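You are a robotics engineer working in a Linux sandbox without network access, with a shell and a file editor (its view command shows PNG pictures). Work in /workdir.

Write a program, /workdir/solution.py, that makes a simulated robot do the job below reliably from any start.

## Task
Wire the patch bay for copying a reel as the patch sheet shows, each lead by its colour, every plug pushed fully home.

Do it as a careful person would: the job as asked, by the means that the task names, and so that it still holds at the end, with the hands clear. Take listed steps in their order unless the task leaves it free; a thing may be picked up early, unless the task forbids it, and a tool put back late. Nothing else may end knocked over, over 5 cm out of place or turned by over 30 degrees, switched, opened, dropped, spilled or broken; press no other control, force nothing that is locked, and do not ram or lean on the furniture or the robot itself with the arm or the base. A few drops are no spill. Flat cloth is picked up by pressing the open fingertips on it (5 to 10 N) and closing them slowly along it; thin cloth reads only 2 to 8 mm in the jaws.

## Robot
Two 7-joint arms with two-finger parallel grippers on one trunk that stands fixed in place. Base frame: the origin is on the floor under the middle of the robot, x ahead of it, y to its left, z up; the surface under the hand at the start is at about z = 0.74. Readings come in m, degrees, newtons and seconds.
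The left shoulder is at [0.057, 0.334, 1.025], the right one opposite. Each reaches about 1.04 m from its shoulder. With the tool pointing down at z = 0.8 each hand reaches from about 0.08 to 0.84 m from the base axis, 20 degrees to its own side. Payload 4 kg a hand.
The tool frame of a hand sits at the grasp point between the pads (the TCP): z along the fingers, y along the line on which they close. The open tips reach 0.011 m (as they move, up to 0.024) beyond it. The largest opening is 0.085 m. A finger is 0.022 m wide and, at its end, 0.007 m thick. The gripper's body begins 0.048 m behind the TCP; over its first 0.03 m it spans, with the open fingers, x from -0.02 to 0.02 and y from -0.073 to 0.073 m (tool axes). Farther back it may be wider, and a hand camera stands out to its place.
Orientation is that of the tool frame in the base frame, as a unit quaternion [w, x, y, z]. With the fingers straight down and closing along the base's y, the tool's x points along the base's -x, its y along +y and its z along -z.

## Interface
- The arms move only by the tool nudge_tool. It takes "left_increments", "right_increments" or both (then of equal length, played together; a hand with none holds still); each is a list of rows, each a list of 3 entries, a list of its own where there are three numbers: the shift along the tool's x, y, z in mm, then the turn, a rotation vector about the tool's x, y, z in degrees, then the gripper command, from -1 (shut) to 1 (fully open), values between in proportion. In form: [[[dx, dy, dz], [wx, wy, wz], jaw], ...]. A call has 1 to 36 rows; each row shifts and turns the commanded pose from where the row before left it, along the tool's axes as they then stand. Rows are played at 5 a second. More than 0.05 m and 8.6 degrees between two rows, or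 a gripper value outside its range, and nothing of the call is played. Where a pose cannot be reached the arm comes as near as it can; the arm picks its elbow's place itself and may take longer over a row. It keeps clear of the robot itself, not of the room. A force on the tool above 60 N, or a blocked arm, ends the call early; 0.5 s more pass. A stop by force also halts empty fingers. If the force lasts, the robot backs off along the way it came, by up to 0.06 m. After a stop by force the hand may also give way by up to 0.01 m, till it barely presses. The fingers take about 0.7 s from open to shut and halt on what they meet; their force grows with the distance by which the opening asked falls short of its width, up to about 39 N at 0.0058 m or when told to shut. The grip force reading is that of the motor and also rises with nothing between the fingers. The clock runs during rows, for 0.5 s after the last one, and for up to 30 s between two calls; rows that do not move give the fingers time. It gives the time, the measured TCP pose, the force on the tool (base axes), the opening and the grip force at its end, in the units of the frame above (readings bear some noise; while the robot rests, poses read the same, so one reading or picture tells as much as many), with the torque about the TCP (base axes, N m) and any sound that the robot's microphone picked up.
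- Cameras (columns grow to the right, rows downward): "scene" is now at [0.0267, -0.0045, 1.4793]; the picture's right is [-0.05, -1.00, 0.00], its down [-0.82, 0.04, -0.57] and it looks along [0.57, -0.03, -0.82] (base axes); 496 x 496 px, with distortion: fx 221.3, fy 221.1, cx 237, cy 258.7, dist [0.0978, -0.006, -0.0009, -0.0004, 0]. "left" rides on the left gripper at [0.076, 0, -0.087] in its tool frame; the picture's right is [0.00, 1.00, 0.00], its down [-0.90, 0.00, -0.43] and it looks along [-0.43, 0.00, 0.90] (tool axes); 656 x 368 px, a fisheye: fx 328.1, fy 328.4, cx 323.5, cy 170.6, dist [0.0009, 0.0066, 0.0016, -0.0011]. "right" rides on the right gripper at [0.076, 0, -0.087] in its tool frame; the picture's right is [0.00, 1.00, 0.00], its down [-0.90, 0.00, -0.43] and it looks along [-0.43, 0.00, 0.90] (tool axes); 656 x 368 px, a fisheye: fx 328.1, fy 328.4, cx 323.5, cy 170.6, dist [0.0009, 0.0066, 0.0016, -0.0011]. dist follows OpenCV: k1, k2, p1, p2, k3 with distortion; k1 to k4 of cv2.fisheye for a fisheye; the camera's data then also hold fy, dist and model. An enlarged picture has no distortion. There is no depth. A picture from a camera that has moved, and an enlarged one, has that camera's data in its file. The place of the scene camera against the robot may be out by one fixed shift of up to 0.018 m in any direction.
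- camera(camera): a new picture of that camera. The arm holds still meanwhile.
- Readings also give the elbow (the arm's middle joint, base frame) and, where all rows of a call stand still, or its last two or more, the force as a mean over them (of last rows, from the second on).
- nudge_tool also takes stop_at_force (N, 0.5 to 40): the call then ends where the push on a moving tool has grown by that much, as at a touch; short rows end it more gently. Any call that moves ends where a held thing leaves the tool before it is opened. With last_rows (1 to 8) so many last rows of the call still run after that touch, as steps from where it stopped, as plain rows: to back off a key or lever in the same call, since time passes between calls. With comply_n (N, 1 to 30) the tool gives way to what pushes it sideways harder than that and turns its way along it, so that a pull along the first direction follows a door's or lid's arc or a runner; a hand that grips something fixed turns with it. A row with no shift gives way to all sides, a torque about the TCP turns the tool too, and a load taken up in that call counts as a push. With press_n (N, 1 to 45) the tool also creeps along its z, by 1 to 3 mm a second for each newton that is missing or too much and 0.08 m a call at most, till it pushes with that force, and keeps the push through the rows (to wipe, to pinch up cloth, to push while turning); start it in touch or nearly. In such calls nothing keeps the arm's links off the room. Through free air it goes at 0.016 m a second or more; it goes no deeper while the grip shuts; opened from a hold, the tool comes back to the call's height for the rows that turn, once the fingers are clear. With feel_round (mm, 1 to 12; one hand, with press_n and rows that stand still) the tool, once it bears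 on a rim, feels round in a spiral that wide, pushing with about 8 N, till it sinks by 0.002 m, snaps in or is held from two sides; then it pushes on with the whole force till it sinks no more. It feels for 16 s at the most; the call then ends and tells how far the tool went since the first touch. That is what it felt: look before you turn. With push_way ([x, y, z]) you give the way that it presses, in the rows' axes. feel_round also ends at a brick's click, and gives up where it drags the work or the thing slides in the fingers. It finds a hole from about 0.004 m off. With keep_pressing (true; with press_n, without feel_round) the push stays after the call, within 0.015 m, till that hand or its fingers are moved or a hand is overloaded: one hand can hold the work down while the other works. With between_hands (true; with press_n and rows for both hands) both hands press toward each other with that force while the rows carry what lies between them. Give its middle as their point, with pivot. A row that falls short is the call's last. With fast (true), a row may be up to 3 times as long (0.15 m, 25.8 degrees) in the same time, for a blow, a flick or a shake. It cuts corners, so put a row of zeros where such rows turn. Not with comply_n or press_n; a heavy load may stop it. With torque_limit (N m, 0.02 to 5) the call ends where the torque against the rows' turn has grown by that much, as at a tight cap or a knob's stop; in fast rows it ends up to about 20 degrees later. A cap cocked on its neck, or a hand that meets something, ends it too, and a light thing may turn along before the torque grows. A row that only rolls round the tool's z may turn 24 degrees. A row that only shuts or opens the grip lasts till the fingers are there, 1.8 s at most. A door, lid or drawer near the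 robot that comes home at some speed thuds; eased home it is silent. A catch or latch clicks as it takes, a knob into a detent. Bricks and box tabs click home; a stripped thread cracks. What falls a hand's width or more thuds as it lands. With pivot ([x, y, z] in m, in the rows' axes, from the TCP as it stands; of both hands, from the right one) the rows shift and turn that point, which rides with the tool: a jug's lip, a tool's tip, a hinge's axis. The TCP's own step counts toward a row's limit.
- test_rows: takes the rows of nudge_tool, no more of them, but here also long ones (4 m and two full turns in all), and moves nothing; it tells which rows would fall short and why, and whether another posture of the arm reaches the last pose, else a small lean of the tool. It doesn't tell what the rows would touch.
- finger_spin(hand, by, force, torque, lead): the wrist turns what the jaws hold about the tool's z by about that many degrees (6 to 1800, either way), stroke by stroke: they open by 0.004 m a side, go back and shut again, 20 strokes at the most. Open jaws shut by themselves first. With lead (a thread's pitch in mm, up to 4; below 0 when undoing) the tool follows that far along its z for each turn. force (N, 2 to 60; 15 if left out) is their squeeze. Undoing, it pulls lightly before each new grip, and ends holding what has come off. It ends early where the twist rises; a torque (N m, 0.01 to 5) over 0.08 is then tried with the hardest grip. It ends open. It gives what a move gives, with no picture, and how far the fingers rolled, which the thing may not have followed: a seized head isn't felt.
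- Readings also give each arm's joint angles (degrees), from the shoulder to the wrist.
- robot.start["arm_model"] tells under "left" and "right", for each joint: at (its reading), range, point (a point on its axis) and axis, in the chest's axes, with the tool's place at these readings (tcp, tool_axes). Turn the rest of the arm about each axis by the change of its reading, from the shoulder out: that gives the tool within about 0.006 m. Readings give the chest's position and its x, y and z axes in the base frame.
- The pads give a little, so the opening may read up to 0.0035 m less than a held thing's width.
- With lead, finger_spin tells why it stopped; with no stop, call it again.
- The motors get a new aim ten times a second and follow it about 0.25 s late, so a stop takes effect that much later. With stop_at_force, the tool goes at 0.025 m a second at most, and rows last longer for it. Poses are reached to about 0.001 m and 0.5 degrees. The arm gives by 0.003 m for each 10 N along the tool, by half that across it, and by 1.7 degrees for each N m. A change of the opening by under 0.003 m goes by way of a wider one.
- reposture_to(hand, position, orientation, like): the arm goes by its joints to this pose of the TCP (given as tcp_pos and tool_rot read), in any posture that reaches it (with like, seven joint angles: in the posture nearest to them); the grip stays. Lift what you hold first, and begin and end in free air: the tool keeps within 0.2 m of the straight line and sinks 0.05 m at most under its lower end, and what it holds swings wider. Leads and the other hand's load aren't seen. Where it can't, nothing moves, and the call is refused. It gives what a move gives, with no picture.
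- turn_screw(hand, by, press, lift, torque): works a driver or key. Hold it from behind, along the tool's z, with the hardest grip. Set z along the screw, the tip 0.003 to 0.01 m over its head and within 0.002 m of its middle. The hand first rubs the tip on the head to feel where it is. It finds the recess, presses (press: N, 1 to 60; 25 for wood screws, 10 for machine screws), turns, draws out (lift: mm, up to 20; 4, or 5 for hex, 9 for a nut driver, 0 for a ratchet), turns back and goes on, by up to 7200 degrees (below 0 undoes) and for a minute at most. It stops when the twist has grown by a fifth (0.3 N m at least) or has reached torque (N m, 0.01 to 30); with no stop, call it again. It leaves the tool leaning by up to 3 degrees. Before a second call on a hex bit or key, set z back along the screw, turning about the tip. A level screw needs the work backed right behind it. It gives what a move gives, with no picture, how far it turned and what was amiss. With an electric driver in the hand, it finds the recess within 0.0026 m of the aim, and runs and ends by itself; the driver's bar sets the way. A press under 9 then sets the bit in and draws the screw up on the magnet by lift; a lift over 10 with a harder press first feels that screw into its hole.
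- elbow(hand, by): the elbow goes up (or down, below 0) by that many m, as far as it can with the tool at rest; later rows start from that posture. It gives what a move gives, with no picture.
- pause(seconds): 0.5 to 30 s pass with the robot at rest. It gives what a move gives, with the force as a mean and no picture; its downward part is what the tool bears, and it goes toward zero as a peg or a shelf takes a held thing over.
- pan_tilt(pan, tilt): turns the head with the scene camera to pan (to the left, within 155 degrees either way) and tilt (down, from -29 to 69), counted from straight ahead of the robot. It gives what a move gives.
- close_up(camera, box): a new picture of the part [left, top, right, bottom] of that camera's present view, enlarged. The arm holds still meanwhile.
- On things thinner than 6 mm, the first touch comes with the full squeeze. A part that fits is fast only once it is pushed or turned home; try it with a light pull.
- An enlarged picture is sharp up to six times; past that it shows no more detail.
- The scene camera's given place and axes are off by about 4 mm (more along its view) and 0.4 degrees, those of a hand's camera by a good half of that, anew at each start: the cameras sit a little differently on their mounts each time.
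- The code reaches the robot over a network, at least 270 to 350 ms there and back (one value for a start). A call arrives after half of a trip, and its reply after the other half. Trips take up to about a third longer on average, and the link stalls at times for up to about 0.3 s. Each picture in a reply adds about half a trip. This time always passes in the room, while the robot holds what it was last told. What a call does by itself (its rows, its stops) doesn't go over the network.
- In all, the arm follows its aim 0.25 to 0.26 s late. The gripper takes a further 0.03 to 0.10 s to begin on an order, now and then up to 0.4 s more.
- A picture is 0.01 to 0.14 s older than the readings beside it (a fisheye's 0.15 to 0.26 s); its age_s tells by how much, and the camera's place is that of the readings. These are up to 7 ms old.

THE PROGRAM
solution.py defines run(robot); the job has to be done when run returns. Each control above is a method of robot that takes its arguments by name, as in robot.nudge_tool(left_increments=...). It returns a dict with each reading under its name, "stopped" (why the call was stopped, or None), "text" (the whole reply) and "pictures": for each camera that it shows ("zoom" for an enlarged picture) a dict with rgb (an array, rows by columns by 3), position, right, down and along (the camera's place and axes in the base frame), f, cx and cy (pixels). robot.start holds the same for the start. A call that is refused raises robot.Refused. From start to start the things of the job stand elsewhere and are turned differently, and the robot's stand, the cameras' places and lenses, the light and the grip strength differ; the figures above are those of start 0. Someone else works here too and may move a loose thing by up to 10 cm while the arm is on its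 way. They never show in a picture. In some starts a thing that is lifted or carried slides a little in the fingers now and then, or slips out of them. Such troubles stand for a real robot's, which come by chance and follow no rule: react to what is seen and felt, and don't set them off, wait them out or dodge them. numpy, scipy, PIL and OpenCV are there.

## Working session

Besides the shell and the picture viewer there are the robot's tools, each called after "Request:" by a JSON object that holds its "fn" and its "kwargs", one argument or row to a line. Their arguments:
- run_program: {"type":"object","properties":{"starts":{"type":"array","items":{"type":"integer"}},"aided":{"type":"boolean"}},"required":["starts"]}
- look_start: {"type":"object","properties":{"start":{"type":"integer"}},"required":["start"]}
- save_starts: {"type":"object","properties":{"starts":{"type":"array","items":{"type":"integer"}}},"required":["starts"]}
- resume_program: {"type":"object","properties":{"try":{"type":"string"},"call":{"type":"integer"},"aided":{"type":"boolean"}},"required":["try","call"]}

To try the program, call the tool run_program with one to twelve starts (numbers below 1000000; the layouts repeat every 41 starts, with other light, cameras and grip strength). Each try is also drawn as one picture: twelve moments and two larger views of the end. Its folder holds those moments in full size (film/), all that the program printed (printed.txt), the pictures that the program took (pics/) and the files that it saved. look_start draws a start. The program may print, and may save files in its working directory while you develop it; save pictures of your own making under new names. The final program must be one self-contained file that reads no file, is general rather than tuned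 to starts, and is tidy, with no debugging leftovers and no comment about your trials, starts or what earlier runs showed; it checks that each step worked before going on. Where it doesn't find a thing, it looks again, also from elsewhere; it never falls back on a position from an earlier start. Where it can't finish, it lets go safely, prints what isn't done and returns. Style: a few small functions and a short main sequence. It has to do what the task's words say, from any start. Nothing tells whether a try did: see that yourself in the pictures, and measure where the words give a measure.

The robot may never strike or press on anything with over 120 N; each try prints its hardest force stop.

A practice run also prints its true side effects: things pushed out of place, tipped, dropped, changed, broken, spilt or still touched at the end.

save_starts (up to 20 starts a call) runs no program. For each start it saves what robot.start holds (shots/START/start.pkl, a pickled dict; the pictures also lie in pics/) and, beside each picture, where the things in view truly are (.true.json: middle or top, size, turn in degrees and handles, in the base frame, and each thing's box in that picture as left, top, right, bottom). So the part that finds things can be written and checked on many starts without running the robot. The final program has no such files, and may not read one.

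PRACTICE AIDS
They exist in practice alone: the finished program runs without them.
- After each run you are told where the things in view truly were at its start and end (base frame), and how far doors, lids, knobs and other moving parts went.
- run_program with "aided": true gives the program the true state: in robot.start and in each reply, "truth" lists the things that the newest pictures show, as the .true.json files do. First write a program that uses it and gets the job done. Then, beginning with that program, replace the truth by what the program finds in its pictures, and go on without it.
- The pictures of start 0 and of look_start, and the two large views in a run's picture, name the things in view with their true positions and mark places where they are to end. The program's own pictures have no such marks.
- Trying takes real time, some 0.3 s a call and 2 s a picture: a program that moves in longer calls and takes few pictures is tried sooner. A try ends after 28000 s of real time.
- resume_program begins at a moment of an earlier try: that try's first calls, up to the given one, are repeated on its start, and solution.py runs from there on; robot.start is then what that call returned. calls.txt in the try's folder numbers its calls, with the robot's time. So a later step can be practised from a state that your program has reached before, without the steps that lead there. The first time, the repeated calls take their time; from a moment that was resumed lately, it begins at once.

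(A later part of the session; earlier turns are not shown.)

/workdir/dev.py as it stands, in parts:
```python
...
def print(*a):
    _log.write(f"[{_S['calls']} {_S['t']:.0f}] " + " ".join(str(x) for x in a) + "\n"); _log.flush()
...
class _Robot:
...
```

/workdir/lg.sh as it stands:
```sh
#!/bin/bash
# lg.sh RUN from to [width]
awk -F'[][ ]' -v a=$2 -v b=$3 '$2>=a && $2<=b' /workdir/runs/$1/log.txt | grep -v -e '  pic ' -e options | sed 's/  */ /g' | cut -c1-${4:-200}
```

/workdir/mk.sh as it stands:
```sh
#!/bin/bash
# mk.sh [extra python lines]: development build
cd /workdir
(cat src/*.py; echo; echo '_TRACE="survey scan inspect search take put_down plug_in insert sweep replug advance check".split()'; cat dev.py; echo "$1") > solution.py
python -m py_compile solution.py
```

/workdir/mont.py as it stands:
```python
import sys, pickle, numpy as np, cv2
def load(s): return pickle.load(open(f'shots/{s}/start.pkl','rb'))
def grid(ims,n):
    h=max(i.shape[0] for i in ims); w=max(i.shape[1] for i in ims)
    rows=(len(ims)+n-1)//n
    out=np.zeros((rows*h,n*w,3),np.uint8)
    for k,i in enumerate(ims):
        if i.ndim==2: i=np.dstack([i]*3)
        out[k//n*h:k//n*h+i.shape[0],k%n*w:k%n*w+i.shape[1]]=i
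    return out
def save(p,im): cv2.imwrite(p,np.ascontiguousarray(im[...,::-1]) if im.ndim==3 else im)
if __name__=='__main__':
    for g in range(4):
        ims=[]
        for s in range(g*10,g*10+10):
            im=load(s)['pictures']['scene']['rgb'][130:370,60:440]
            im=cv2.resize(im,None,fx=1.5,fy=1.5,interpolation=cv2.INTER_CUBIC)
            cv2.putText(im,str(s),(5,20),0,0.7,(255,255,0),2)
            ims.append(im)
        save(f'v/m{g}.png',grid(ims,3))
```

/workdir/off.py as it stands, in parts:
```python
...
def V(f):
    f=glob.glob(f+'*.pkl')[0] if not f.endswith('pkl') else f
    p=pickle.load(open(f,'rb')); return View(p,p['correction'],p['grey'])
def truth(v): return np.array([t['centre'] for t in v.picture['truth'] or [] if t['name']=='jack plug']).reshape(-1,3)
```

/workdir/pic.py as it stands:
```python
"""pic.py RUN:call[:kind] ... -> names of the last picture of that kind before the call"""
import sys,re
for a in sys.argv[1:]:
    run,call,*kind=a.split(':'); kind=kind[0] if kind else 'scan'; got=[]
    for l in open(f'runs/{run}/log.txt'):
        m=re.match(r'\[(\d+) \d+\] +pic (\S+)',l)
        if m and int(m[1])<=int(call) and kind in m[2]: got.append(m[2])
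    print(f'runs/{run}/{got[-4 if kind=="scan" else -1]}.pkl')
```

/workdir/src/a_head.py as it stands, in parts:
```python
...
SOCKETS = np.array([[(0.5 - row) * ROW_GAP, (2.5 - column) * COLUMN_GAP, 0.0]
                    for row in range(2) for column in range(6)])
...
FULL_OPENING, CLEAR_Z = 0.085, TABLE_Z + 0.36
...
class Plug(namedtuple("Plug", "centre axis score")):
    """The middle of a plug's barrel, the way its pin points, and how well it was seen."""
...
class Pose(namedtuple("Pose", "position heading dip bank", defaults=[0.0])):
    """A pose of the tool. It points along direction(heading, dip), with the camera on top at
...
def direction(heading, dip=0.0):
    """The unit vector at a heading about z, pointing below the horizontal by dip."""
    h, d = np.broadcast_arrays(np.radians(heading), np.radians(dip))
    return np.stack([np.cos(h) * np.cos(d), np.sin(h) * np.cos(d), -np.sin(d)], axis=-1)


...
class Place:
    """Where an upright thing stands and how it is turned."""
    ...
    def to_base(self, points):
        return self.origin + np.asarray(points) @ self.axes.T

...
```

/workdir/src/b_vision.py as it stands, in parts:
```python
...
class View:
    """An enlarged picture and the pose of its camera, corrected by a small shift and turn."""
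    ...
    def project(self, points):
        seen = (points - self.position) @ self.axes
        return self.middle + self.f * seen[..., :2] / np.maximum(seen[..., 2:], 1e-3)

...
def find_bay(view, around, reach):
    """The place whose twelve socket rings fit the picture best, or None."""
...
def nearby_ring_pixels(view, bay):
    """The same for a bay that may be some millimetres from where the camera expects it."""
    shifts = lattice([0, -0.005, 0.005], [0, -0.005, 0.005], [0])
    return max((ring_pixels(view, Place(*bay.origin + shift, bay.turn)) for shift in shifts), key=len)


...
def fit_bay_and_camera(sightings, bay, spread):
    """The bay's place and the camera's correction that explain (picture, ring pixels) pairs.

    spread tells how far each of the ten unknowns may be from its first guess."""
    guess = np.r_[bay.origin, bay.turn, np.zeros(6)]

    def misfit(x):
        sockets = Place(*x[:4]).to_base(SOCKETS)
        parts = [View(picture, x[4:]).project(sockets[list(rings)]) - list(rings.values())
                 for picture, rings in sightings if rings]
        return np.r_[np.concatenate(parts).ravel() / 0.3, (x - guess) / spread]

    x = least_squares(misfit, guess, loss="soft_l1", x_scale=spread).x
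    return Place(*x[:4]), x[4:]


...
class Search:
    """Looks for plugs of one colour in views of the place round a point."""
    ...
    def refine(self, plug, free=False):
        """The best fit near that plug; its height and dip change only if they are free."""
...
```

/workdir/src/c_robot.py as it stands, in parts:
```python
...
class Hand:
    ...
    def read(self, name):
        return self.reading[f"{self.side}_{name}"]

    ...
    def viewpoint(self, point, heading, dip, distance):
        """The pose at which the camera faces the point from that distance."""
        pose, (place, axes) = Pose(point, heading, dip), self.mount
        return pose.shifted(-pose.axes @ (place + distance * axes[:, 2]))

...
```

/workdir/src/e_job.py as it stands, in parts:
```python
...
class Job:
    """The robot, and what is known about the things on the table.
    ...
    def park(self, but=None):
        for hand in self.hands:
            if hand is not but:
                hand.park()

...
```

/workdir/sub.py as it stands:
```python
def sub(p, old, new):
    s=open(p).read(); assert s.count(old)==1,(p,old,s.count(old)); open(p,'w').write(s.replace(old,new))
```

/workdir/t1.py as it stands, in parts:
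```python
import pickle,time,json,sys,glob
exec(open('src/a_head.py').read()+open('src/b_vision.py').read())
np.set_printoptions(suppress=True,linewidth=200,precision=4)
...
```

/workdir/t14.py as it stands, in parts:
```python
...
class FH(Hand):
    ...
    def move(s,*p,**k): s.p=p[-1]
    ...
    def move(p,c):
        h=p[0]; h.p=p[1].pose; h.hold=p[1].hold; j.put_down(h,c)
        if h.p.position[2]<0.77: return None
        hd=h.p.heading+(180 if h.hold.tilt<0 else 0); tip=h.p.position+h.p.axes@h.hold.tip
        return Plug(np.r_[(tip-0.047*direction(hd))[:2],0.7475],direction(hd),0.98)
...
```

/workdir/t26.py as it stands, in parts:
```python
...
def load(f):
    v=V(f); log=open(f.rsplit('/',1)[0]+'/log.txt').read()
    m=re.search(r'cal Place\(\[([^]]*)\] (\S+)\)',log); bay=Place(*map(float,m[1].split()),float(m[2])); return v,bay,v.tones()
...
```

```bash
cd /workdir && cat gp.py off.py && python gp.py v/a.png 2 700 $(python pic.py 032_start53:53:take 032_start53:50:inspect 032_start53:923:scan 032_start53:890:scan)
```

```text
import sys, cv2, numpy as np, pickle
from mont import grid, save
out,n,sc=sys.argv[1],int(sys.argv[2]),float(sys.argv[3])
ims=[]
for f in sys.argv[4:]:
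    im=pickle.load(open(f,'rb'))['rgb'] if f.endswith('pkl') else cv2.imread(f)[...,::-1]
    k=sc/im.shape[1]
    im=cv2.resize(np.ascontiguousarray(im),None,fx=k,fy=k,interpolation=cv2.INTER_AREA if k<1 else cv2.INTER_CUBIC)
    cv2.putText(im,f.split('/')[-1][:-4],(3,14),0,0.45,(255,255,0),1); ims.append(im)
save(out,grid(ims,n))
import pickle,glob,sys,time
exec(''.join(open(f).read() for f in sorted(glob.glob('/workdir/src/*.py'))))
np.set_printoptions(suppress=True,precision=4,linewidth=200)
from mont import grid,save
def V(f):
    f=glob.glob(f+'*.pkl')[0] if not f.endswith('pkl') else f
    p=pickle.load(open(f,'rb')); return View(p,p['correction'],p['grey'])
def truth(v): return np.array([t['centre'] for t in v.picture['truth'] or [] if t['name']=='jack plug']).reshape(-1,3)
```

View /workdir/v/a.png

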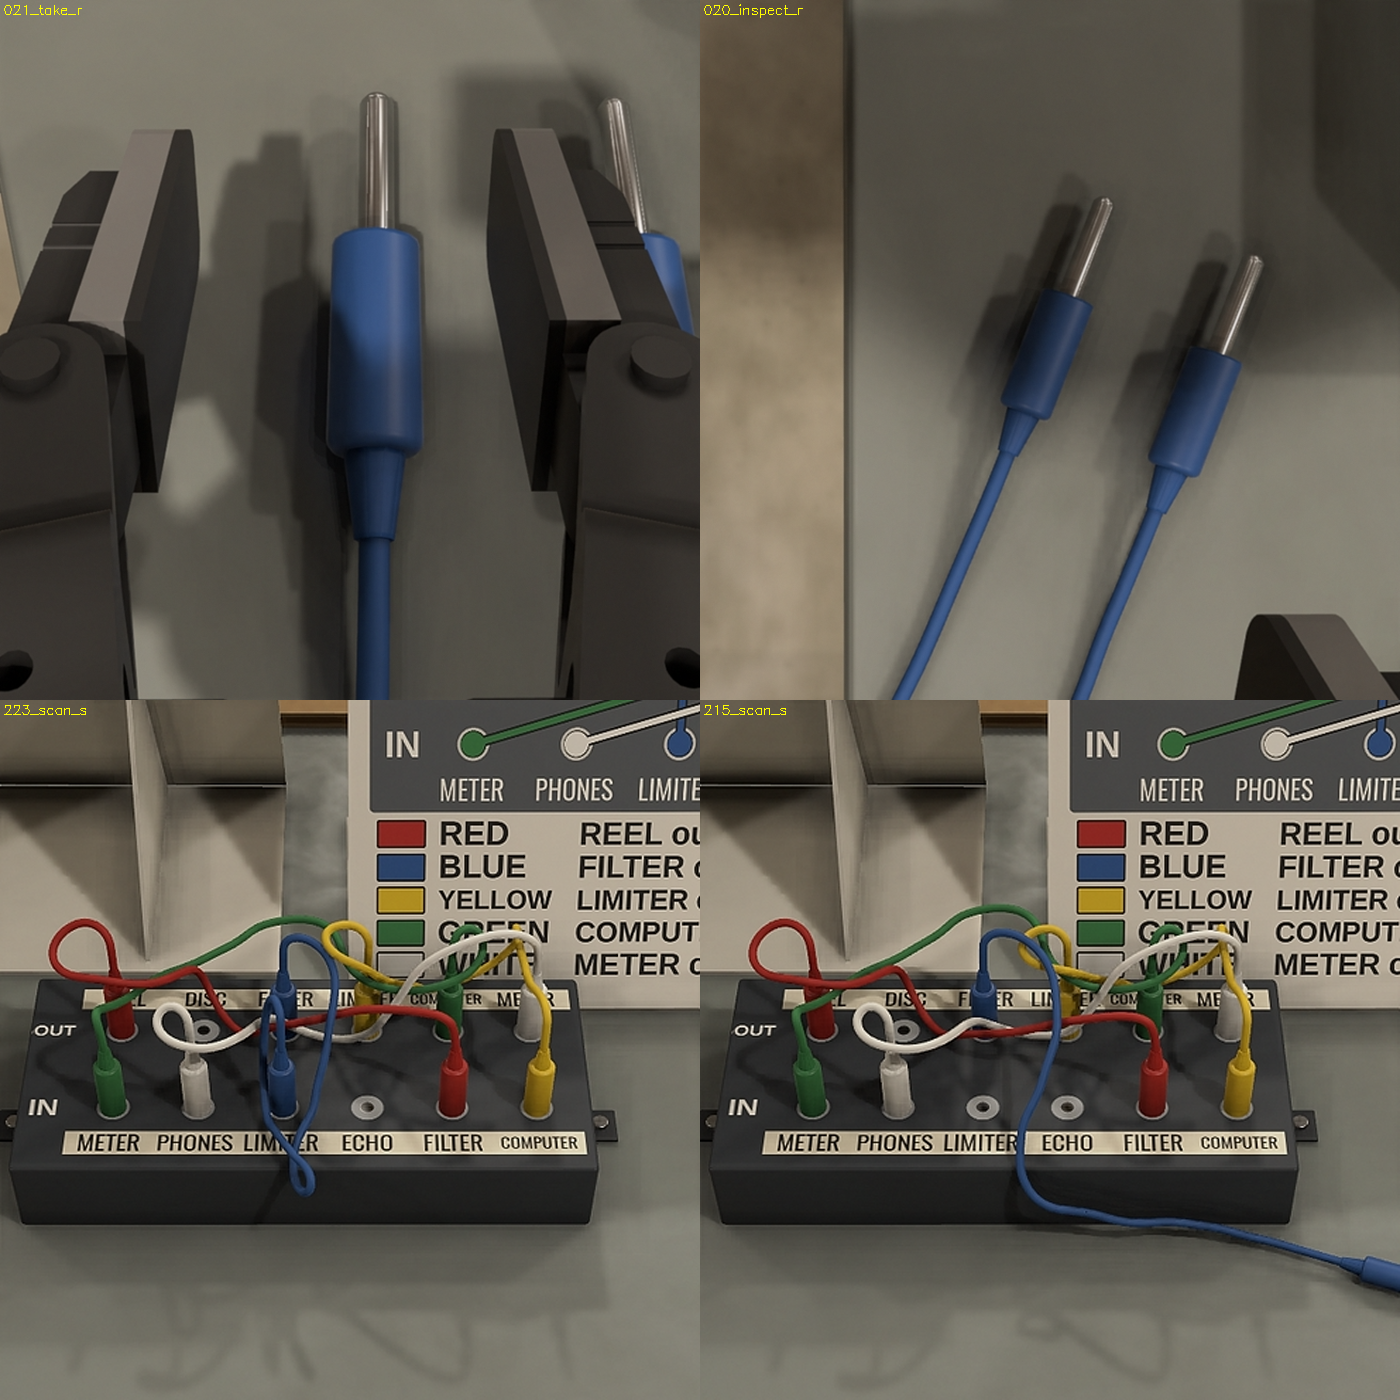

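```bash
cd /workdir && grep -h ' cal ' runs/032_start5[0135]/log.txt | cut -c1-200; cat > t30.py <<'E'
from off import *
import re
v=V('runs/032_start53/021_take_r')
p=Plug(np.array([0.5123,-0.1396,0.7475]),direction(70),1)
n=Search([v],'blue',p.centre).refine(p); print(n, n.centre-p.centre, truth(v)[2:4], n.centre+0.009*n.axis)
print(v.picture['frames']['right'])
v=V('runs/032_start53/223_scan_s'); print(truth(v))
E
python t30.py; ./lg.sh 032_start53 0 46 200 | head -40
```

```text
[26 52]   cal Place([ 0.605  -0.0416  0.79  ] -0.19) [ 0.0022 -0.0006  0.0042 -0.0053 -0.0002  0.0044] [ 0.017  -0.1136] slit -0.2
[41 84]   cal Place([ 0.6047 -0.0414  0.79  ] 0.18) [-0.0013 -0.0011 -0.0025 -0.0014  0.0013 -0.0001] [ 0.0579 -0.1166] slit -0.0
[26 60]   cal Place([0.5552 0.0589 0.79  ] -0.06) [ 0.0001 -0.0005  0.0021 -0.0003  0.0033 -0.0014] [ 0.016  -0.1271] slit -0.2
[41 89]   cal Place([0.5545 0.0584 0.79  ] 0.18) [ 0.0015  0.     -0.0015  0.0012  0.0046 -0.0039] [ 0.073  -0.1713] slit -0.5
[26 56]   cal Place([0.7052 0.0086 0.79  ] 0.02) [ 0.0001 -0.0003 -0.0004  0.0002  0.0028 -0.004 ] [ 0.0234 -0.1006] slit -0.5
[41 92]   cal Place([0.7032 0.0096 0.79  ] 1.84) [ 0.0035  0.0002 -0.003   0.0026 -0.009  -0.0301] [ 0.0412 -0.1117] slit 2.7
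[26 51]   cal Place([0.7048 0.0595 0.79  ] 0.02) [-0.0009 -0.0009 -0.0008  0.001   0.002  -0.0015] [ 0.037  -0.1246] slit 1.0
[41 85]   cal Place([0.705  0.0599 0.79  ] 0.13) [ 0.0021  0.0002  0.0014 -0.0005 -0.0018  0.0018] [ 0.0029 -0.1183] slit 1.0
Plug(centre=array([ 0.5177, -0.1401,  0.7475]), axis=array([0.3279, 0.9447, 0.    ]), score=0.9686132529288625) [ 0.0054 -0.0005  0.    ] [[ 0.518 -0.132  0.747]
 [ 0.559 -0.148  0.747]] [ 0.5206 -0.1316  0.7475]
(array([ 0.5066, -0.1542,  0.8059]), array([[ 0.1685,  0.9415,  0.2918],
       [ 0.4633, -0.3369,  0.8196],
       [ 0.87  , -0.0029, -0.493 ]]))
[[ 0.735  0.126  0.798]
 [ 0.675 -0.061  0.798]
 [ 0.735  0.033  0.798]
 [ 0.675  0.032  0.798]
 [ 0.735 -0.015  0.798]
 [ 0.675 -0.109  0.798]
 [ 0.735 -0.061  0.798]
 [ 0.675  0.126  0.798]
 [ 0.675  0.08   0.798]
 [ 0.735 -0.109  0.798]]
[4 3] > survey []
[12 26] grip left 0.085 0.085 0.1 ([0.3504 0.4997 1.0995] h-90 d70) [0.0, 0.3, 0.9] [0.0571, 0.4878, 1.416] [-87 23 -64 85 2 93 114]
[23 48] grip left 0.0 0.0002 26.8 ([0.6255 0.0937 0.8725] h179 d115) [0.8, 0.4, -0.3] [0.325, 0.277, 1.3486] [ 13 40 -25 93 50 36 114]
[26 56] cal Place([0.7052 0.0086 0.79 ] 0.02) [ 0.0001 -0.0003 -0.0004 0.0002 0.0028 -0.004 ] [ 0.0234 -0.1006] slit -0.5
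[27 57] grip right 0.085 0.0853 0.1 ([ 0.3499 -0.4998 1.1 ] h90 d70) [-0.3, -0.6, -0.1] [0.0618, -0.4862, 1.4183] [-86 22 -63 85 2 93 114]
[38 83] grip right 0.0 0.0001 27.6 ([ 0.6228 -0.0435 0.8703] h179 d115) [-1.0, 0.0, -0.1] [0.3318, -0.2384, 1.3297] [ 20 43 -24 87 50 42 109]
[41 92] cal Place([0.7032 0.0096 0.79 ] 1.84) [ 0.0035 0.0002 -0.003 0.0026 -0.009 -0.0301] [ 0.0412 -0.1117] slit 2.7
[42 92] > scan []
[46 92] > advance [blue]
[46 92] > inspect [[ 0.5149 -0.1409 0.7475], 0]
```

```bash
cd /workdir && ls runs/032_start53/*survey* | xargs -n1 basename | tr '\n' ' '; cat > t31.py <<'E'
from off import *
run=sys.argv[1]; side=sys.argv[2]
fs=sorted(glob.glob(f'runs/{run}/*_survey_{side}.pkl'))
h=V(sorted(glob.glob(f'runs/{run}/*_survey_s.pkl'))[0]); h=View(h.picture)
bay=find_bay(h,np.array([0.6,-0.02,0.79]),0.3); print(bay.origin,bay.turn)
spread, sightings = np.r_[0.02, 0.02, 1e-5, 3, [0.003] * 3, [0.005] * 3], []
corr=np.zeros(6)
for f in fs[:5]:
    p=V(f).picture; view=View(p,corr)
    if not sightings: seen=find_bay(view,bay.origin,0.2) or bay; print('seen',seen.origin,seen.turn)
    rings=nearby_ring_pixels(view,seen); print(f[-18:],list(rings), p['position'])
    if len(rings)>=4 and (sightings or {0,5}<={s%6 for s in rings}):
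        sightings.append((p,rings)); seen,corr=fit_bay_and_camera(sightings,bay,spread)
        print('  ',seen.origin,round(seen.turn,2),corr,[np.round(np.abs(View(q,corr).project(seen.to_base(SOCKETS)[list(r)])-list(r.values())).max(),1) for q,r in sightings])
E
python t31.py 032_start53 r; python t31.py 032_start55 r; python gp.py v/a.png 3 500 runs/032_start53/*survey_r.pkl
```

```text
001_survey_s.pkl 002_survey_l.pkl 003_survey_l.pkl 004_survey_l.pkl 005_survey_l.pkl 006_survey_l.pkl 007_survey_l.pkl 008_survey_r.pkl 009_survey_r.pkl 010_survey_r.pkl 011_survey_r.pkl 012_survey_r.pkl 013_survey_r.pkl 014_survey_s.pkl [0.693 0.025 0.79 ] -1
seen [0.704 0.009 0.79 ] -1
3/008_survey_r.pkl [0, 1, 2, 3, 4, 5, 6, 7, 8, 9, 10, 11] [ 0.5828 -0.0622  1.0469]
   [0.7059 0.0089 0.79  ] 0.18 [-0.0003 -0.0005 -0.0027  0.0032  0.0043 -0.0012] [np.float64(0.1)]
3/009_survey_r.pkl [1, 2, 3, 4, 5, 7, 8, 9, 10, 11] [ 0.6717 -0.0415  1.1013]
   [0.7052 0.0087 0.79  ] -0.11 [ 0.0006 -0.0002 -0.0023  0.0016  0.001   0.0023] [np.float64(0.5), np.float64(0.4)]
3/010_survey_r.pkl [1, 2, 3, 4, 5, 7, 8, 9, 10, 11] [ 0.6664 -0.062   1.019 ]
   [0.7032 0.0096 0.79  ] 1.84 [ 0.0035  0.0002 -0.003   0.0026 -0.009  -0.0301] [np.float64(0.5), np.float64(1.2), np.float64(1.1)]
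3/011_survey_r.pkl [11] [ 0.4563 -0.0413  0.9684]
3/012_survey_r.pkl [1, 7, 11] [ 0.5175 -0.0415  0.9178]
[0.717 0.05  0.79 ] -1
seen [0.704 0.061 0.79 ] 0
5/008_survey_r.pkl [0, 1, 2, 3, 4, 5, 6, 7, 8, 9, 10, 11] [ 0.6078 -0.0315  1.0461]
   [0.705  0.0618 0.79  ] 0.2 [ 0.0003  0.0002  0.0013  0.0005 -0.0023  0.0011] [np.float64(0.2)]
5/009_survey_r.pkl [2, 3, 4, 5, 8, 9, 10, 11] [ 0.694  -0.018   1.1009]
   [0.7051 0.0596 0.79  ] 0.09 [ 0.0022  0.0007  0.0012  0.0006 -0.0018  0.0028] [np.float64(0.1), np.float64(0.2)]
5/010_survey_r.pkl [2, 3, 4, 5, 7, 8, 9, 10, 11] [ 0.6858 -0.0341  1.0184]
   [0.7052 0.0596 0.79  ] 0.01 [ 0.0023  0.0008  0.0014  0.0009 -0.002   0.0041] [np.float64(0.1), np.float64(0.2), np.float64(0.2)]
5/011_survey_r.pkl [1, 2, 3, 4, 5, 8, 9, 10, 11] [ 0.4833 -0.0151  0.9677]
   [0.705  0.0598 0.79  ] 0.14 [ 0.0023  0.0005  0.0013  0.0007 -0.0024  0.0016] [np.float64(0.3), np.float64(0.4), np.float64(0.3), np.float64(0.4)]
5/012_survey_r.pkl [1, 2, 3, 4, 5, 8, 9, 10, 11] [ 0.5403 -0.0144  0.9154]
   [0.705  0.0599 0.79  ] 0.13 [ 0.0021  0.0002  0.0014 -0.0005 -0.0018  0.0018] [np.float64(0.5), np.float64(0.5), np.float64(0.3), np.float64(0.2), np.float64(0.5)]
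```

View /workdir/v/a.png

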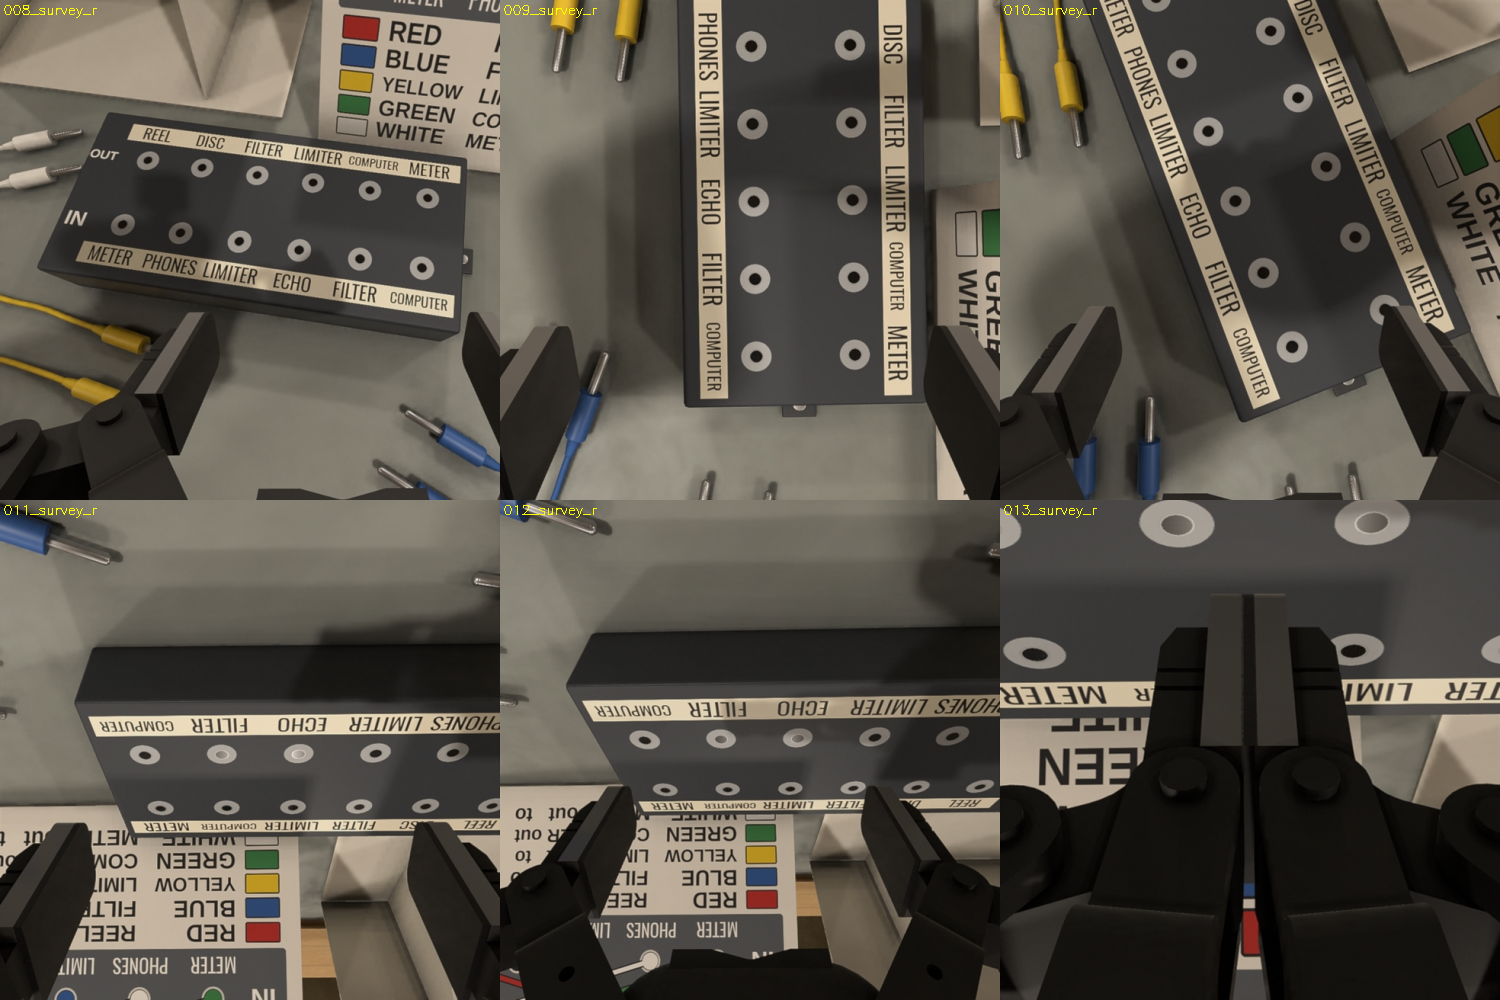

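```bash
cd /workdir && cat > t32.py <<'E'
from off import *
for run,side,b in (('032_start53','r',(0.705,0.0088)),('032_start53','l',(0.705,0.0088)),('032_start55','r',(0.705,0.0588))):
  bay=Place(*b,0.79,0)
  for f in sorted(glob.glob(f'runs/{run}/*_survey_{side}.pkl'))[:5]:
    p=V(f).picture; rings=nearby_ring_pixels(View(p),bay)
    S=bay.to_base(SOCKETS)[list(rings)]; px=np.array(list(rings.values()))
    r=least_squares(lambda x:(View(p,x).project(S)-px).ravel(),np.zeros(6),x_scale=0.003)
    print(f[-24:],len(rings),np.round(r.x*1000,1),round(np.abs(r.fun).max(),2),{k:v for k,v in p.items() if k in('age_s',)})
E
python t32.py; sed -n 27,40p runs/032_start53/calls.txt | cut -c1-200
```

```text
start53/008_survey_r.pkl 12 [-1.   0.8 -3.   4.3  6.2  1.7] 0.13 {'age_s': 0.251}
start53/009_survey_r.pkl 10 [-1.  -0.2 -1.7  1.8  5.9 -0.3] 0.16 {'age_s': 0.257}
start53/010_survey_r.pkl 10 [-0.5  0.5 -3.5  4.3  8.1  2. ] 0.23 {'age_s': 0.251}
start53/011_survey_r.pkl 10 [-0.2 -0.4 -3.2  0.3  5.6  1.7] 0.18 {'age_s': 0.228}
start53/012_survey_r.pkl 11 [-0.1 -0.3 -3.3 -0.2  5.2  1.9] 0.16 {'age_s': 0.243}
start53/002_survey_l.pkl 12 [ 1.8  0.6 -0.4  2.3 -1.6 -4.8] 0.11 {'age_s': 0.219}
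start53/003_survey_l.pkl 8 [ 2.1 -0.1  0.3  0.1 -3.4 -4.8] 0.18 {'age_s': 0.238}
start53/004_survey_l.pkl 8 [ 1.4 -0.1 -0.3  0.5 -3.1 -5.2] 0.14 {'age_s': 0.216}
start53/005_survey_l.pkl 9 [ 1.2 -1.4 -0.2 -1.8 -0.3 -4.1] 0.16 {'age_s': 0.223}
start53/006_survey_l.pkl 9 [ 1.1 -0.9 -0.  -1.9 -0.2 -4.8] 0.14 {'age_s': 0.217}
start55/008_survey_r.pkl 12 [ 2.9  1.   1.2  0.7 -1.6  4.4] 0.12 {'age_s': 0.182}
start55/009_survey_r.pkl 8 [ 2.   2.   1.4  2.3 -1.8  3.8] 0.13 {'age_s': 0.157}
start55/010_survey_r.pkl 9 [ 2.1  1.4  1.3  0.1 -0.9  4.5] 0.18 {'age_s': 0.156}
start55/011_survey_r.pkl 9 [ 1.4 -0.4  1.3 -1.8 -3.   3.5] 0.16 {'age_s': 0.184}
start55/012_survey_r.pkl 9 [ 1.3 -0.2  1.5 -1.2 -3.3  4.1] 0.16 {'age_s': 0.18}
27 57.2 s nudge_tool
28 62.6 s nudge_tool
29 62.9 s close_up
30 67.0 s nudge_tool
31 67.4 s close_up
32 70.1 s nudge_tool
33 70.4 s close_up
34 76.5 s nudge_tool
35 76.9 s close_up
36 79.6 s nudge_tool
37 80.0 s close_up
38 82.9 s nudge_tool
39 83.2 s close_up
40 86.4 s nudge_tool
```

```bash
cd /workdir && cat > t33.py <<'E'
from off import *
import os
def fit2(pos,rot,px=0.3):
  def fit(sightings, bay, spread):
    n=len(sightings)
    guess = np.r_[bay.origin, bay.turn, np.zeros(6+6*n)]
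    sp=np.r_[spread, np.tile([pos]*3+[rot]*3,n)]
    def misfit(x):
        sockets = Place(*x[:4]).to_base(SOCKETS)
        parts = [View(picture, x[4:10]+own).project(sockets[list(rings)]) - list(rings.values())
                 for (picture, rings),own in zip(sightings,x[10:].reshape(-1,6)) if rings]
        e=np.concatenate(parts).ravel() / px
        return np.r_[e/(1+e**2/4)**0.25, (x - guess) / sp]
    x = least_squares(misfit, guess, x_scale=sp).x
    return Place(*x[:4]), x[4:10]
  return fit
def fit1(px):
  def fit(sightings, bay, spread):
    guess = np.r_[bay.origin, bay.turn, np.zeros(6)]
    def misfit(x):
        sockets = Place(*x[:4]).to_base(SOCKETS)
        parts = [View(picture, x[4:]).project(sockets[list(rings)]) - list(rings.values()) for picture, rings in sightings if rings]
        return np.r_[np.concatenate(parts).ravel() / px, (x - guess) / spread]
    x = least_squares(misfit, guess, loss="soft_l1", x_scale=spread).x
    return Place(*x[:4]), x[4:]
  return fit
fits={'old':fit_bay_and_camera,'px1.5':fit1(1.5),'own.3':fit2(0.0003,0.0007),'own.5':fit2(0.0005,0.001)}
data=[]
if os.path.exists('t33.pkl'): data=pickle.load(open('t33.pkl','rb'))
else:
 for run in sorted(glob.glob('runs/03[012]_start*')+glob.glob('runs/029_start*')):
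  h=View(V(sorted(glob.glob(f'{run}/*_survey_s.pkl'))[0]).picture); rough=find_bay(h,np.array([0.6,-0.02,0.79]),0.3)
  l=[l for l in open(run+'/log.txt') if ' cal ' in l][0]; x,y=map(float,l.split('([')[1].split()[:2])
  true=(round((x-0.005)/0.05)*0.05+0.005, round((y-0.0088)/0.05)*0.05+0.0088)
  for side in 'lr':
    ss=[]
    for f in sorted(glob.glob(f'{run}/*_survey_{side}.pkl'))[:5]:
        p=V(f).picture; rings=nearby_ring_pixels(View(p),Place(*true,0.79,0))
        if len(rings)>=4: ss.append(({k:v for k,v in p.items() if k in('right','down','along','position','f','cx','cy')},rings))
    data.append((run[5:],side,(*rough.origin,rough.turn),true,ss))
 pickle.dump(data,open('t33.pkl','wb'))
spread=np.r_[0.02, 0.02, 1e-5, 3, [0.003] * 3, [0.005] * 3]
for name,fit in fits.items():
  for k in (2,3,5):
    E=[];t=time.time()
    for run,side,rough,true,ss in data:
        b,c=fit(ss[:k],Place(*rough),spread); E.append([*(1000*(b.origin[:2]-true)),b.turn,c[5]*1000])
    E=np.array(E); print(name,k,len(E),'mean',E.mean(0).round(2),'sd',E.std(0).round(2),'max',np.abs(E).max(0).round(2),round((time.time()-t)/len(E),2))
E
python t33.py
```

```text
old 2 96 mean [ 0.13  0.13 -0.03 -0.06] sd [0.53 0.54 0.18 2.45] max [ 1.59  1.73  0.7  10.93] 0.02
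old 3 96 mean [-0.32  0.14 -0.01 -0.49] sd [0.69 0.57 0.46 7.99] max [ 1.81  1.56  1.84 30.07] 0.03
old 5 96 mean [ 0.03  0.21  0.01 -0.85] sd [0.51 0.51 0.15 3.34] max [ 1.43  1.47  0.42 11.26] 0.04
px1.5 2 96 mean [ 0.02  0.13 -0.04  0.02] sd [0.52 0.52 0.14 0.37] max [1.52 1.65 0.37 0.87] 0.02
px1.5 3 96 mean [-0.02  0.13 -0.03 -0.01] sd [0.53 0.51 0.14 0.57] max [1.52 1.64 0.33 1.39] 0.02
px1.5 5 96 mean [ 0.07  0.2  -0.01 -0.45] sd [0.51 0.48 0.11 1.83] max [1.56 1.33 0.3  5.63] 0.02
own.3 2 96 mean [ 0.07  0.13 -0.03 -0.03] sd [0.5  0.53 0.14 1.28] max [1.62 1.7  0.4  3.67] 0.02
own.3 3 96 mean [-0.03  0.13 -0.03 -0.06] sd [0.5  0.52 0.13 1.23] max [1.53 1.69 0.39 3.5 ] 0.04
own.3 5 96 mean [ 0.07  0.2  -0.01 -0.44] sd [0.49 0.48 0.08 2.65] max [1.47 1.34 0.22 7.14] 0.08
own.5 2 96 mean [ 0.05  0.13 -0.03 -0.03] sd [0.49 0.52 0.13 1.04] max [1.55 1.66 0.37 2.71] 0.02
own.5 3 96 mean [-0.01  0.13 -0.03 -0.02] sd [0.48 0.51 0.12 1.02] max [1.48 1.66 0.36 2.68] 0.06
own.5 5 96 mean [ 0.08  0.2  -0.02 -0.4 ] sd [0.48 0.48 0.08 2.58] max [1.45 1.34 0.22 6.99] 0.12
```

```bash
cd /workdir && python - <<'E'
from sub import sub
sub('src/b_vision.py','''    spread tells how far each of the ten unknowns may be from its first guess."""
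    guess = np.r_[bay.origin, bay.turn, np.zeros(6)]

    def misfit(x):
        sockets = Place(*x[:4]).to_base(SOCKETS)
        parts = [View(picture, x[4:]).project(sockets[list(rings)]) - list(rings.values())
                 for picture, rings in sightings if rings]
        return np.r_[np.concatenate(parts).ravel() / 0.3, (x - guess) / spread]

    x = least_squares(misfit, guess, loss="soft_l1", x_scale=spread).x
    return Place(*x[:4]), x[4:]
''','''    spread tells how far each of those ten unknowns may be from its first guess. Besides,
    each picture's pose may have a small error of its own."""
    spread = np.r_[spread, np.tile([0.0003] * 3 + [0.0007] * 3, len(sightings))]
    guess = np.r_[bay.origin, bay.turn, np.zeros(len(spread) - 4)]

    def misfit(x):
        sockets = Place(*x[:4]).to_base(SOCKETS)
        errors = np.concatenate([View(picture, x[4:10] + own).project(sockets[list(rings)]) - list(rings.values())
                                 for (picture, rings), own in zip(sightings, x[10:].reshape(-1, 6))]).ravel() / 0.3
        return np.r_[errors / (1 + errors ** 2 / 4) ** 0.25, (x - guess) / spread]

    x = least_squares(misfit, guess, x_scale=spread).x
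    return Place(*x[:4]), x[4:10]
''')
E
cat > t34.py <<'E'
import glob,re
for run in sorted(glob.glob('runs/03[012]_start*')+glob.glob('runs/029_start*')):
    L=open(run+'/log.txt').read().splitlines(); bay=[l for l in L if ' cal ' in l][0].split('([')[1].split()[:2]
    last=None;cur=None
    for l in L:
        l=re.sub(' +',' ',l)
        if ' grip right 0.0 ' in l or ' grip left 0.0 ' in l: last=l
        if '> plug_in' in l: cur=(l,last)
        if cur and ('REACH' in l or ' home ' in l):
            j=re.findall(r'\[([^\]]*)\]',cur[1]); q=list(map(int,j[-1].split()))
            if 'REACH' in l or 'T(5 h2' in cur[0]: print(run[5:],[round(float(b),2) for b in bay],cur[0].split('plug_in ')[1][:18],[round(float(v),2) for v in j[1].split()[:2]],q, 'FAIL '+l.split('row')[2][:22] if 'REACH' in l else '')
            cur=None
E
python t34.py | sort -k2,3 | cut -c1-130; cat t29.py | head -30
```

```text
030_start44 [0.55, -0.04] [right, T(5 h258), [0.4, -0.11] [23, 46, -22, 102, 27, 50, 3] 
030_start44 [0.55, -0.04] [right, T(5 h258), [0.48, 0.2] [-107, -78, -103, 64, -84, 80, -107] FAIL  6: joint 1, 6 at its 
029_start22 [0.55, -0.09] [right, T(5 h258), [0.4, -0.16] [16, 44, -20, 107, 25, 45, -2] 
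029_start22 [0.55, -0.09] [right, T(5 h258), [0.46, 0.16] [-106, -76, -104, 74, -84, 81, -88] FAIL  5: joint 1, 6 at its 
032_start49 [0.55, -0.09] [right, T(5 h258), [0.33, 0.06] [-88, -77, -92, 109, -90, 89, -67] FAIL  5: joint 1, 6 at its 
032_start49 [0.55, -0.09] [right, T(5 h258), [0.35, 0.09] [-89, -80, -91, 102, -92, 89, -81] FAIL  6: joint 1, 6 at its 
032_start49 [0.55, -0.09] [right, T(5 h258), [0.37, -0.12] [-111, -69, -102, 110, -67, 82, 31] FAIL  6: joint 1, 6 at its 
032_start49 [0.55, -0.09] [right, T(5 h258), [0.39, -0.17] [-112, -64, -110, 107, -53, 67, 47] FAIL  5: joint 1, 6 at its 
032_start49 [0.55, -0.09] [right, T(5 h258), [0.39, 0.12] [-90, -82, -90, 95, -93, 85, -110] FAIL  5: joint 1, 6 at its 
032_start49 [0.55, -0.09] [right, T(5 h258), [0.41, -0.16] [13, 45, -22, 104, 21, 47, -16] 
032_start49 [0.55, -0.09] [right, T(5 h258), [0.44, 0.16] [-105, -75, -105, 72, -83, 84, -71] FAIL  5: joint 1, 6 at its 
030_start72 [0.55, 0.01] [right, T(5 h258), [0.45, 0.25] [-109, -80, -102, 50, -86, 85, -99] 
029_start28 [0.55, 0.06] [right, T(5 h258), [0.44, 0.3] [-112, -82, -102, 35, -87, 86, -108] 
032_start41 [0.56, -0.04] [right, T(5 h258), [0.41, -0.11] [22, 46, -21, 101, 24, 50, -3] 
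032_start41 [0.56, -0.04] [right, T(5 h258), [0.47, 0.21] [-108, -78, -104, 61, -84, 82, -100] FAIL  6: joint 1, 6 at its 
029_start31 [0.56, 0.01] [right, T(5 h258), [0.46, 0.26] [-109, -79, -105, 49, -84, 84, -102] 
029_start6 [0.56, 0.01] [right, T(5 h258), [0.44, 0.26] [-108, -80, -102, 48, -87, 87, -92] 
030_start47 [0.56, 0.01] [right, T(5 h258), [0.47, 0.25] [-109, -80, -103, 50, -84, 82, -111] 
032_start51 [0.56, 0.06] [right, T(5 h258), [0.46, 0.31] [-107, -81, -104, 42, -81, 76, -116] 
029_start9 [0.6, -0.04] [right, T(5 h258), [0.5, 0.2] [41, 64, -12, 54, 1, 56, -122] 
030_start57 [0.6, -0.04] [right, T(5 h258), [0.51, 0.21] [41, 65, -13, 52, 2, 57, -128] 
032_start50 [0.6, -0.04] [right, T(5 h258), [0.49, 0.2] [40, 64, -15, 54, 3, 56, -120] 
031_start73 [0.6, -0.09] [right, T(5 h258), [0.49, 0.18] [40, 59, -12, 67, 4, 46, -144] 
032_start73 [0.6, -0.09] [right, T(5 h258), [0.57, 0.22] [50, 68, 11, 45, -12, 56, -175] 
032_start73 [0.6, -0.09] [right, T(6 h195), [0.54, -0.34] [-22, 50, -36, 98, 41, 46, 68] FAIL  5: joint 4 at its end
032_start58 [0.6, -0.14] [right, T(5 h258), [0.52, 0.1] [35, 56, -7, 73, -5, 45, -124] 
030_start48 [0.61, -0.04] [right, T(5 h258), [0.54, 0.2] [43, 71, -7, 33, 1, 74, -108] 
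030_start56 [0.61, -0.04] [right, T(5 h258), [0.45, -0.11] [19, 50, -22, 93, 26, 54, 4] 
030_start56 [0.61, -0.04] [right, T(5 h258), [0.53, 0.2] [-120, -81, -103, 33, -76, 89, -126] FAIL  6: joint 1, 6 at its 
030_start59 [0.61, -0.09] [right, T(5 h258), [0.44, -0.19] [6, 45, -17, 102, 12, 46, -29] 
030_start59 [0.61, -0.09] [right, T(5 h258), [0.46, 0.12] [-103, -75, -102, 82, -86, 80, -96] FAIL  5: joint 1, 6 at its 
031_start59 [0.61, -0.09] [right, T(5 h258), [0.53, 0.15] [39, 58, -5, 66, -5, 46, -136] 
029_start39 [0.61, -0.14] [right, T(5 h258), [0.47, 0.01] [36, 47, -10, 90, 19, 43, -88] 
030_start39 [0.61, -0.14] [right, T(5 h258), [0.51, 0.11] [34, 56, -9, 73, -5, 46, -115] 
031_start67 [0.61, -0.14] [right, T(5 h258), [0.55, 0.1] [34, 56, -8, 72, 1, 42, -148] 
032_start45 [0.65, -0.14] [right, T(5 h258), [0.54, 0.11] [34, 60, -7, 62, -7, 54, -104] 
029_start37 [0.65, 0.01] [right, T(5 h258), [0.54, 0.26] [39, 75, -14, 30, -7, 67, -109] 
032_start42 [0.65, 0.06] [right, T(5 h258), [0.57, 0.3] [46, 73, -3, 35, -8, 51, -133] 
030_start43 [0.66, -0.04] [right, T(5 h258), [0.58, 0.2] [42, 71, -2, 37, -6, 63, -140] 
030_start52 [0.66, -0.04] [right, T(5 h258), [0.59, 0.2] [42, 71, -1, 36, -6, 62, -147] 
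029_start34 [0.66, -0.09] [right, T(5 h258), [0.51, 0.06] [36, 55, -7, 72, 5, 54, -89] 
031_start61 [0.66, -0.09] [right, T(5 h258), [0.56, 0.16] [38, 65, -6, 50, -6, 59, -117] 
031_start62 [0.66, -0.09] [right, T(5 h258), [0.56, 0.16] [38, 65, -4, 51, -7, 58, -119] 
031_start65 [0.66, -0.14] [right, T(5 h258), [0.56, 0.1] [34, 60, -5, 63, -8, 52, -112] 
030_start46 [0.7, -0.04] [left, T(4 h185),  [0.49, 0.02] [-15, 84, -54, 72, 1, 62, 112] FAIL  8: joint 6 at its end
030_start46 [0.7, -0.04] [right, T(4 h185), [0.58, -0.17] [-50, 86, -62, 108, 24, 8, 75] FAIL  8: joint 6 at its end
030_start46 [0.7, -0.04] [right, T(5 h258), [0.6, 0.2] [35, 74, -7, 32, -15, 67, -107] 
031_start46 [0.7, -0.04] [right, T(5 h258), [0.6, 0.2] [41, 71, -1, 37, -8, 61, -111] 
031_start77 [0.7, -0.14] [right, T(5 h258), [0.58, 0.14] [35, 73, -7, 32, -5, 77, -80] 
029_start33 [0.7, 0.01] [right, T(5 h258), [0.58, 0.0] [32, 64, -18, 55, 29, 72, 15] 
030_start54 [0.7, 0.01] [right, T(5 h258), [0.58, 0.0] [32, 63, -19, 58, 31, 70, 20] 
031_start64 [0.7, 0.01] [right, T(5 h258), [0.6, 0.26] [40, 75, -5, 31, -15, 59, -109] 
031_start71 [0.7, 0.06] [right, T(5 h258), [0.53, 0.24] [44, 71, -6, 37, -6, 64, -95] 
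032_start55 [0.7, 0.06] [right, T(5 h258), [0.56, 0.23] [43, 73, -4, 33, -7, 66, -95] 
032_start70 [0.7, 0.06] [right, T(5 h258), [0.58, 0.05] [31, 74, -32, 36, 36, 87, 20] 
029_start35 [0.71, -0.04] [right, T(5 h258), [0.64, 0.2] [36, 71, -2, 40, -15, 53, -133] 
029_start38 [0.71, -0.09] [right, T(5 h258), [0.68, 0.16] [36, 68, 2, 45, -11, 46, -155] 
031_start68 [0.71, -0.09] [right, T(5 h258), [0.63, 0.15] [37, 71, 3, 35, -13, 66, -128] 
032_start60 [0.71, -0.14] [right, T(5 h258), [0.57, -0.01] [36, 54, 1, 72, 7, 52, -80] 
032_start53 [0.71, 0.01] [right, T(5 h258), [0.63, 0.25] [44, 73, 5, 35, -15, 51, -137] 
031_start70 [0.71, 0.06] [right, T(5 h258), [0.58, 0.05] [32, 74, -32, 36, 36, 87, 20] 
from t28 import *
j=mk(32,list(HUES)); hold=Hold.usual(SLANT)
for k in (0,2,3,4,5,6,7,8,10,11):
    ob=j.uprights(but=k); h=j.hands[0]; out=[]
    for turn in (0,5,-5,15,-15,25,-25,35,-35,50,-50):
        m=j.mouth(h,hold,Target(k,180-turn,True)); out.append(round(1000*clearance(m.raised(-PIN),0.024,ob),1))
    print(k,*out)
```

```bash
cd /workdir && cat > exp2.py <<'E'
def run(robot):
    robot=_Robot(robot); job=Job(robot); job.park()
    for hand in job.hands[1:]:
      s=hand.sign
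      for via in (None,(0.5,0.4),(0.5,0.25)):
        for x,y,h,d in ((0.44,0.16,-67,102),(0.35,0.09,-60,102),(0.37,-0.12,20,102),(0.44,0.3,-95,102)):
            hand.park()
            w=[Pose(np.array([via[0],via[1]*s,CLEAR_Z]),-90*s,70)] if via else []
            try: hand.move(*w,Pose(np.array([x,y,0.96]),h,d))
            except Trouble as e: print(e)
            print("J",via,x,y,np.round(hand.read("joint angles")).astype(int),hand.read("elbow"))
        hand.park()
        w=[Pose(np.array([via[0],via[1]*s,CLEAR_Z]),-90*s,70)] if via else []
        for x in (0.42,0.32):
            hand.move(*w,hand.viewpoint(np.array([x,-0.13,0.74]),90,65,0.37)); w=[]
            print("J insp",via,x,np.round(hand.read("joint angles")).astype(int),hand.read("elbow"))
        hand.move(Pose(np.array([0.37,-0.12,0.96]),20,102)); print("J then",np.round(hand.read("joint angles")).astype(int))
E
./mk.sh "$(cat exp2.py)"
```

```text
(no output)
```

Request:
{"fn": "run_program", "kwargs": {
  "starts": [49],
  "aided": true
}}

```text
start 49: the program ran to its end; ended at 298 s after 57 calls; force stops 0; side effects: none; picture: runs/033_start49/film.png
truly, at the start (base frame, m): patch lead middle [0.503, 0.284, 0.743]; jack plug middle [0.464, 0.158, 0.747], turned 157.0 degrees; jack plug middle [0.507, 0.153, 0.747], turned 99.0 degrees; patch lead middle [0.477, -0.336, 0.743]; jack plug middle [0.39, -0.237, 0.747], turned 101.0 degrees; jack plug middle [0.428, -0.214, 0.747], turned -177.0 degrees; patch lead middle [0.364, 0.11, 0.743]; jack plug middle [0.37, -0.021, 0.747], turned 157.0 degrees; jack plug middle [0.413, -0.012, 0.747], turned 174.0 degrees; patch lead middle [0.451, -0.461, 0.743]; jack plug middle [0.43, -0.332, 0.748], turned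 156.0 degrees; jack plug middle [0.472, -0.331, 0.747], turned 18.0 degrees; patch lead middle [0.593, 0.3, 0.743]; jack plug middle [0.555, 0.174, 0.747], turned 75.0 degrees; jack plug middle [0.598, 0.169, 0.747], turned 156.0 degrees; patch sheet middle [0.759, -0.337, 0.873], turned -87.0 degrees
truly, at the end (base frame, m): patch lead middle [0.503, 0.284, 0.743]; jack plug middle [0.464, 0.158, 0.747], turned 157.0 degrees; jack plug middle [0.507, 0.153, 0.747], turned 99.0 degrees; patch lead middle [0.477, -0.336, 0.743]; jack plug middle [0.39, -0.237, 0.747], turned 101.0 degrees; jack plug middle [0.428, -0.214, 0.747], turned -177.0 degrees; patch lead middle [0.364, 0.11, 0.743]; jack plug middle [0.37, -0.021, 0.747], turned 157.0 degrees; jack plug middle [0.413, -0.012, 0.747], turned 174.0 degrees; patch lead middle [0.451, -0.461, 0.743]; jack plug middle [0.43, -0.332, 0.748], turned 156.0 degrees; jack plug middle [0.472, -0.331, 0.747], turned 18.0 degrees; patch lead middle [0.593, 0.3, 0.743]; jack plug middle [0.555, 0.174, 0.747], turned 75.0 degrees; jack plug middle [0.598, 0.169, 0.747], turned 156.0 degrees
```

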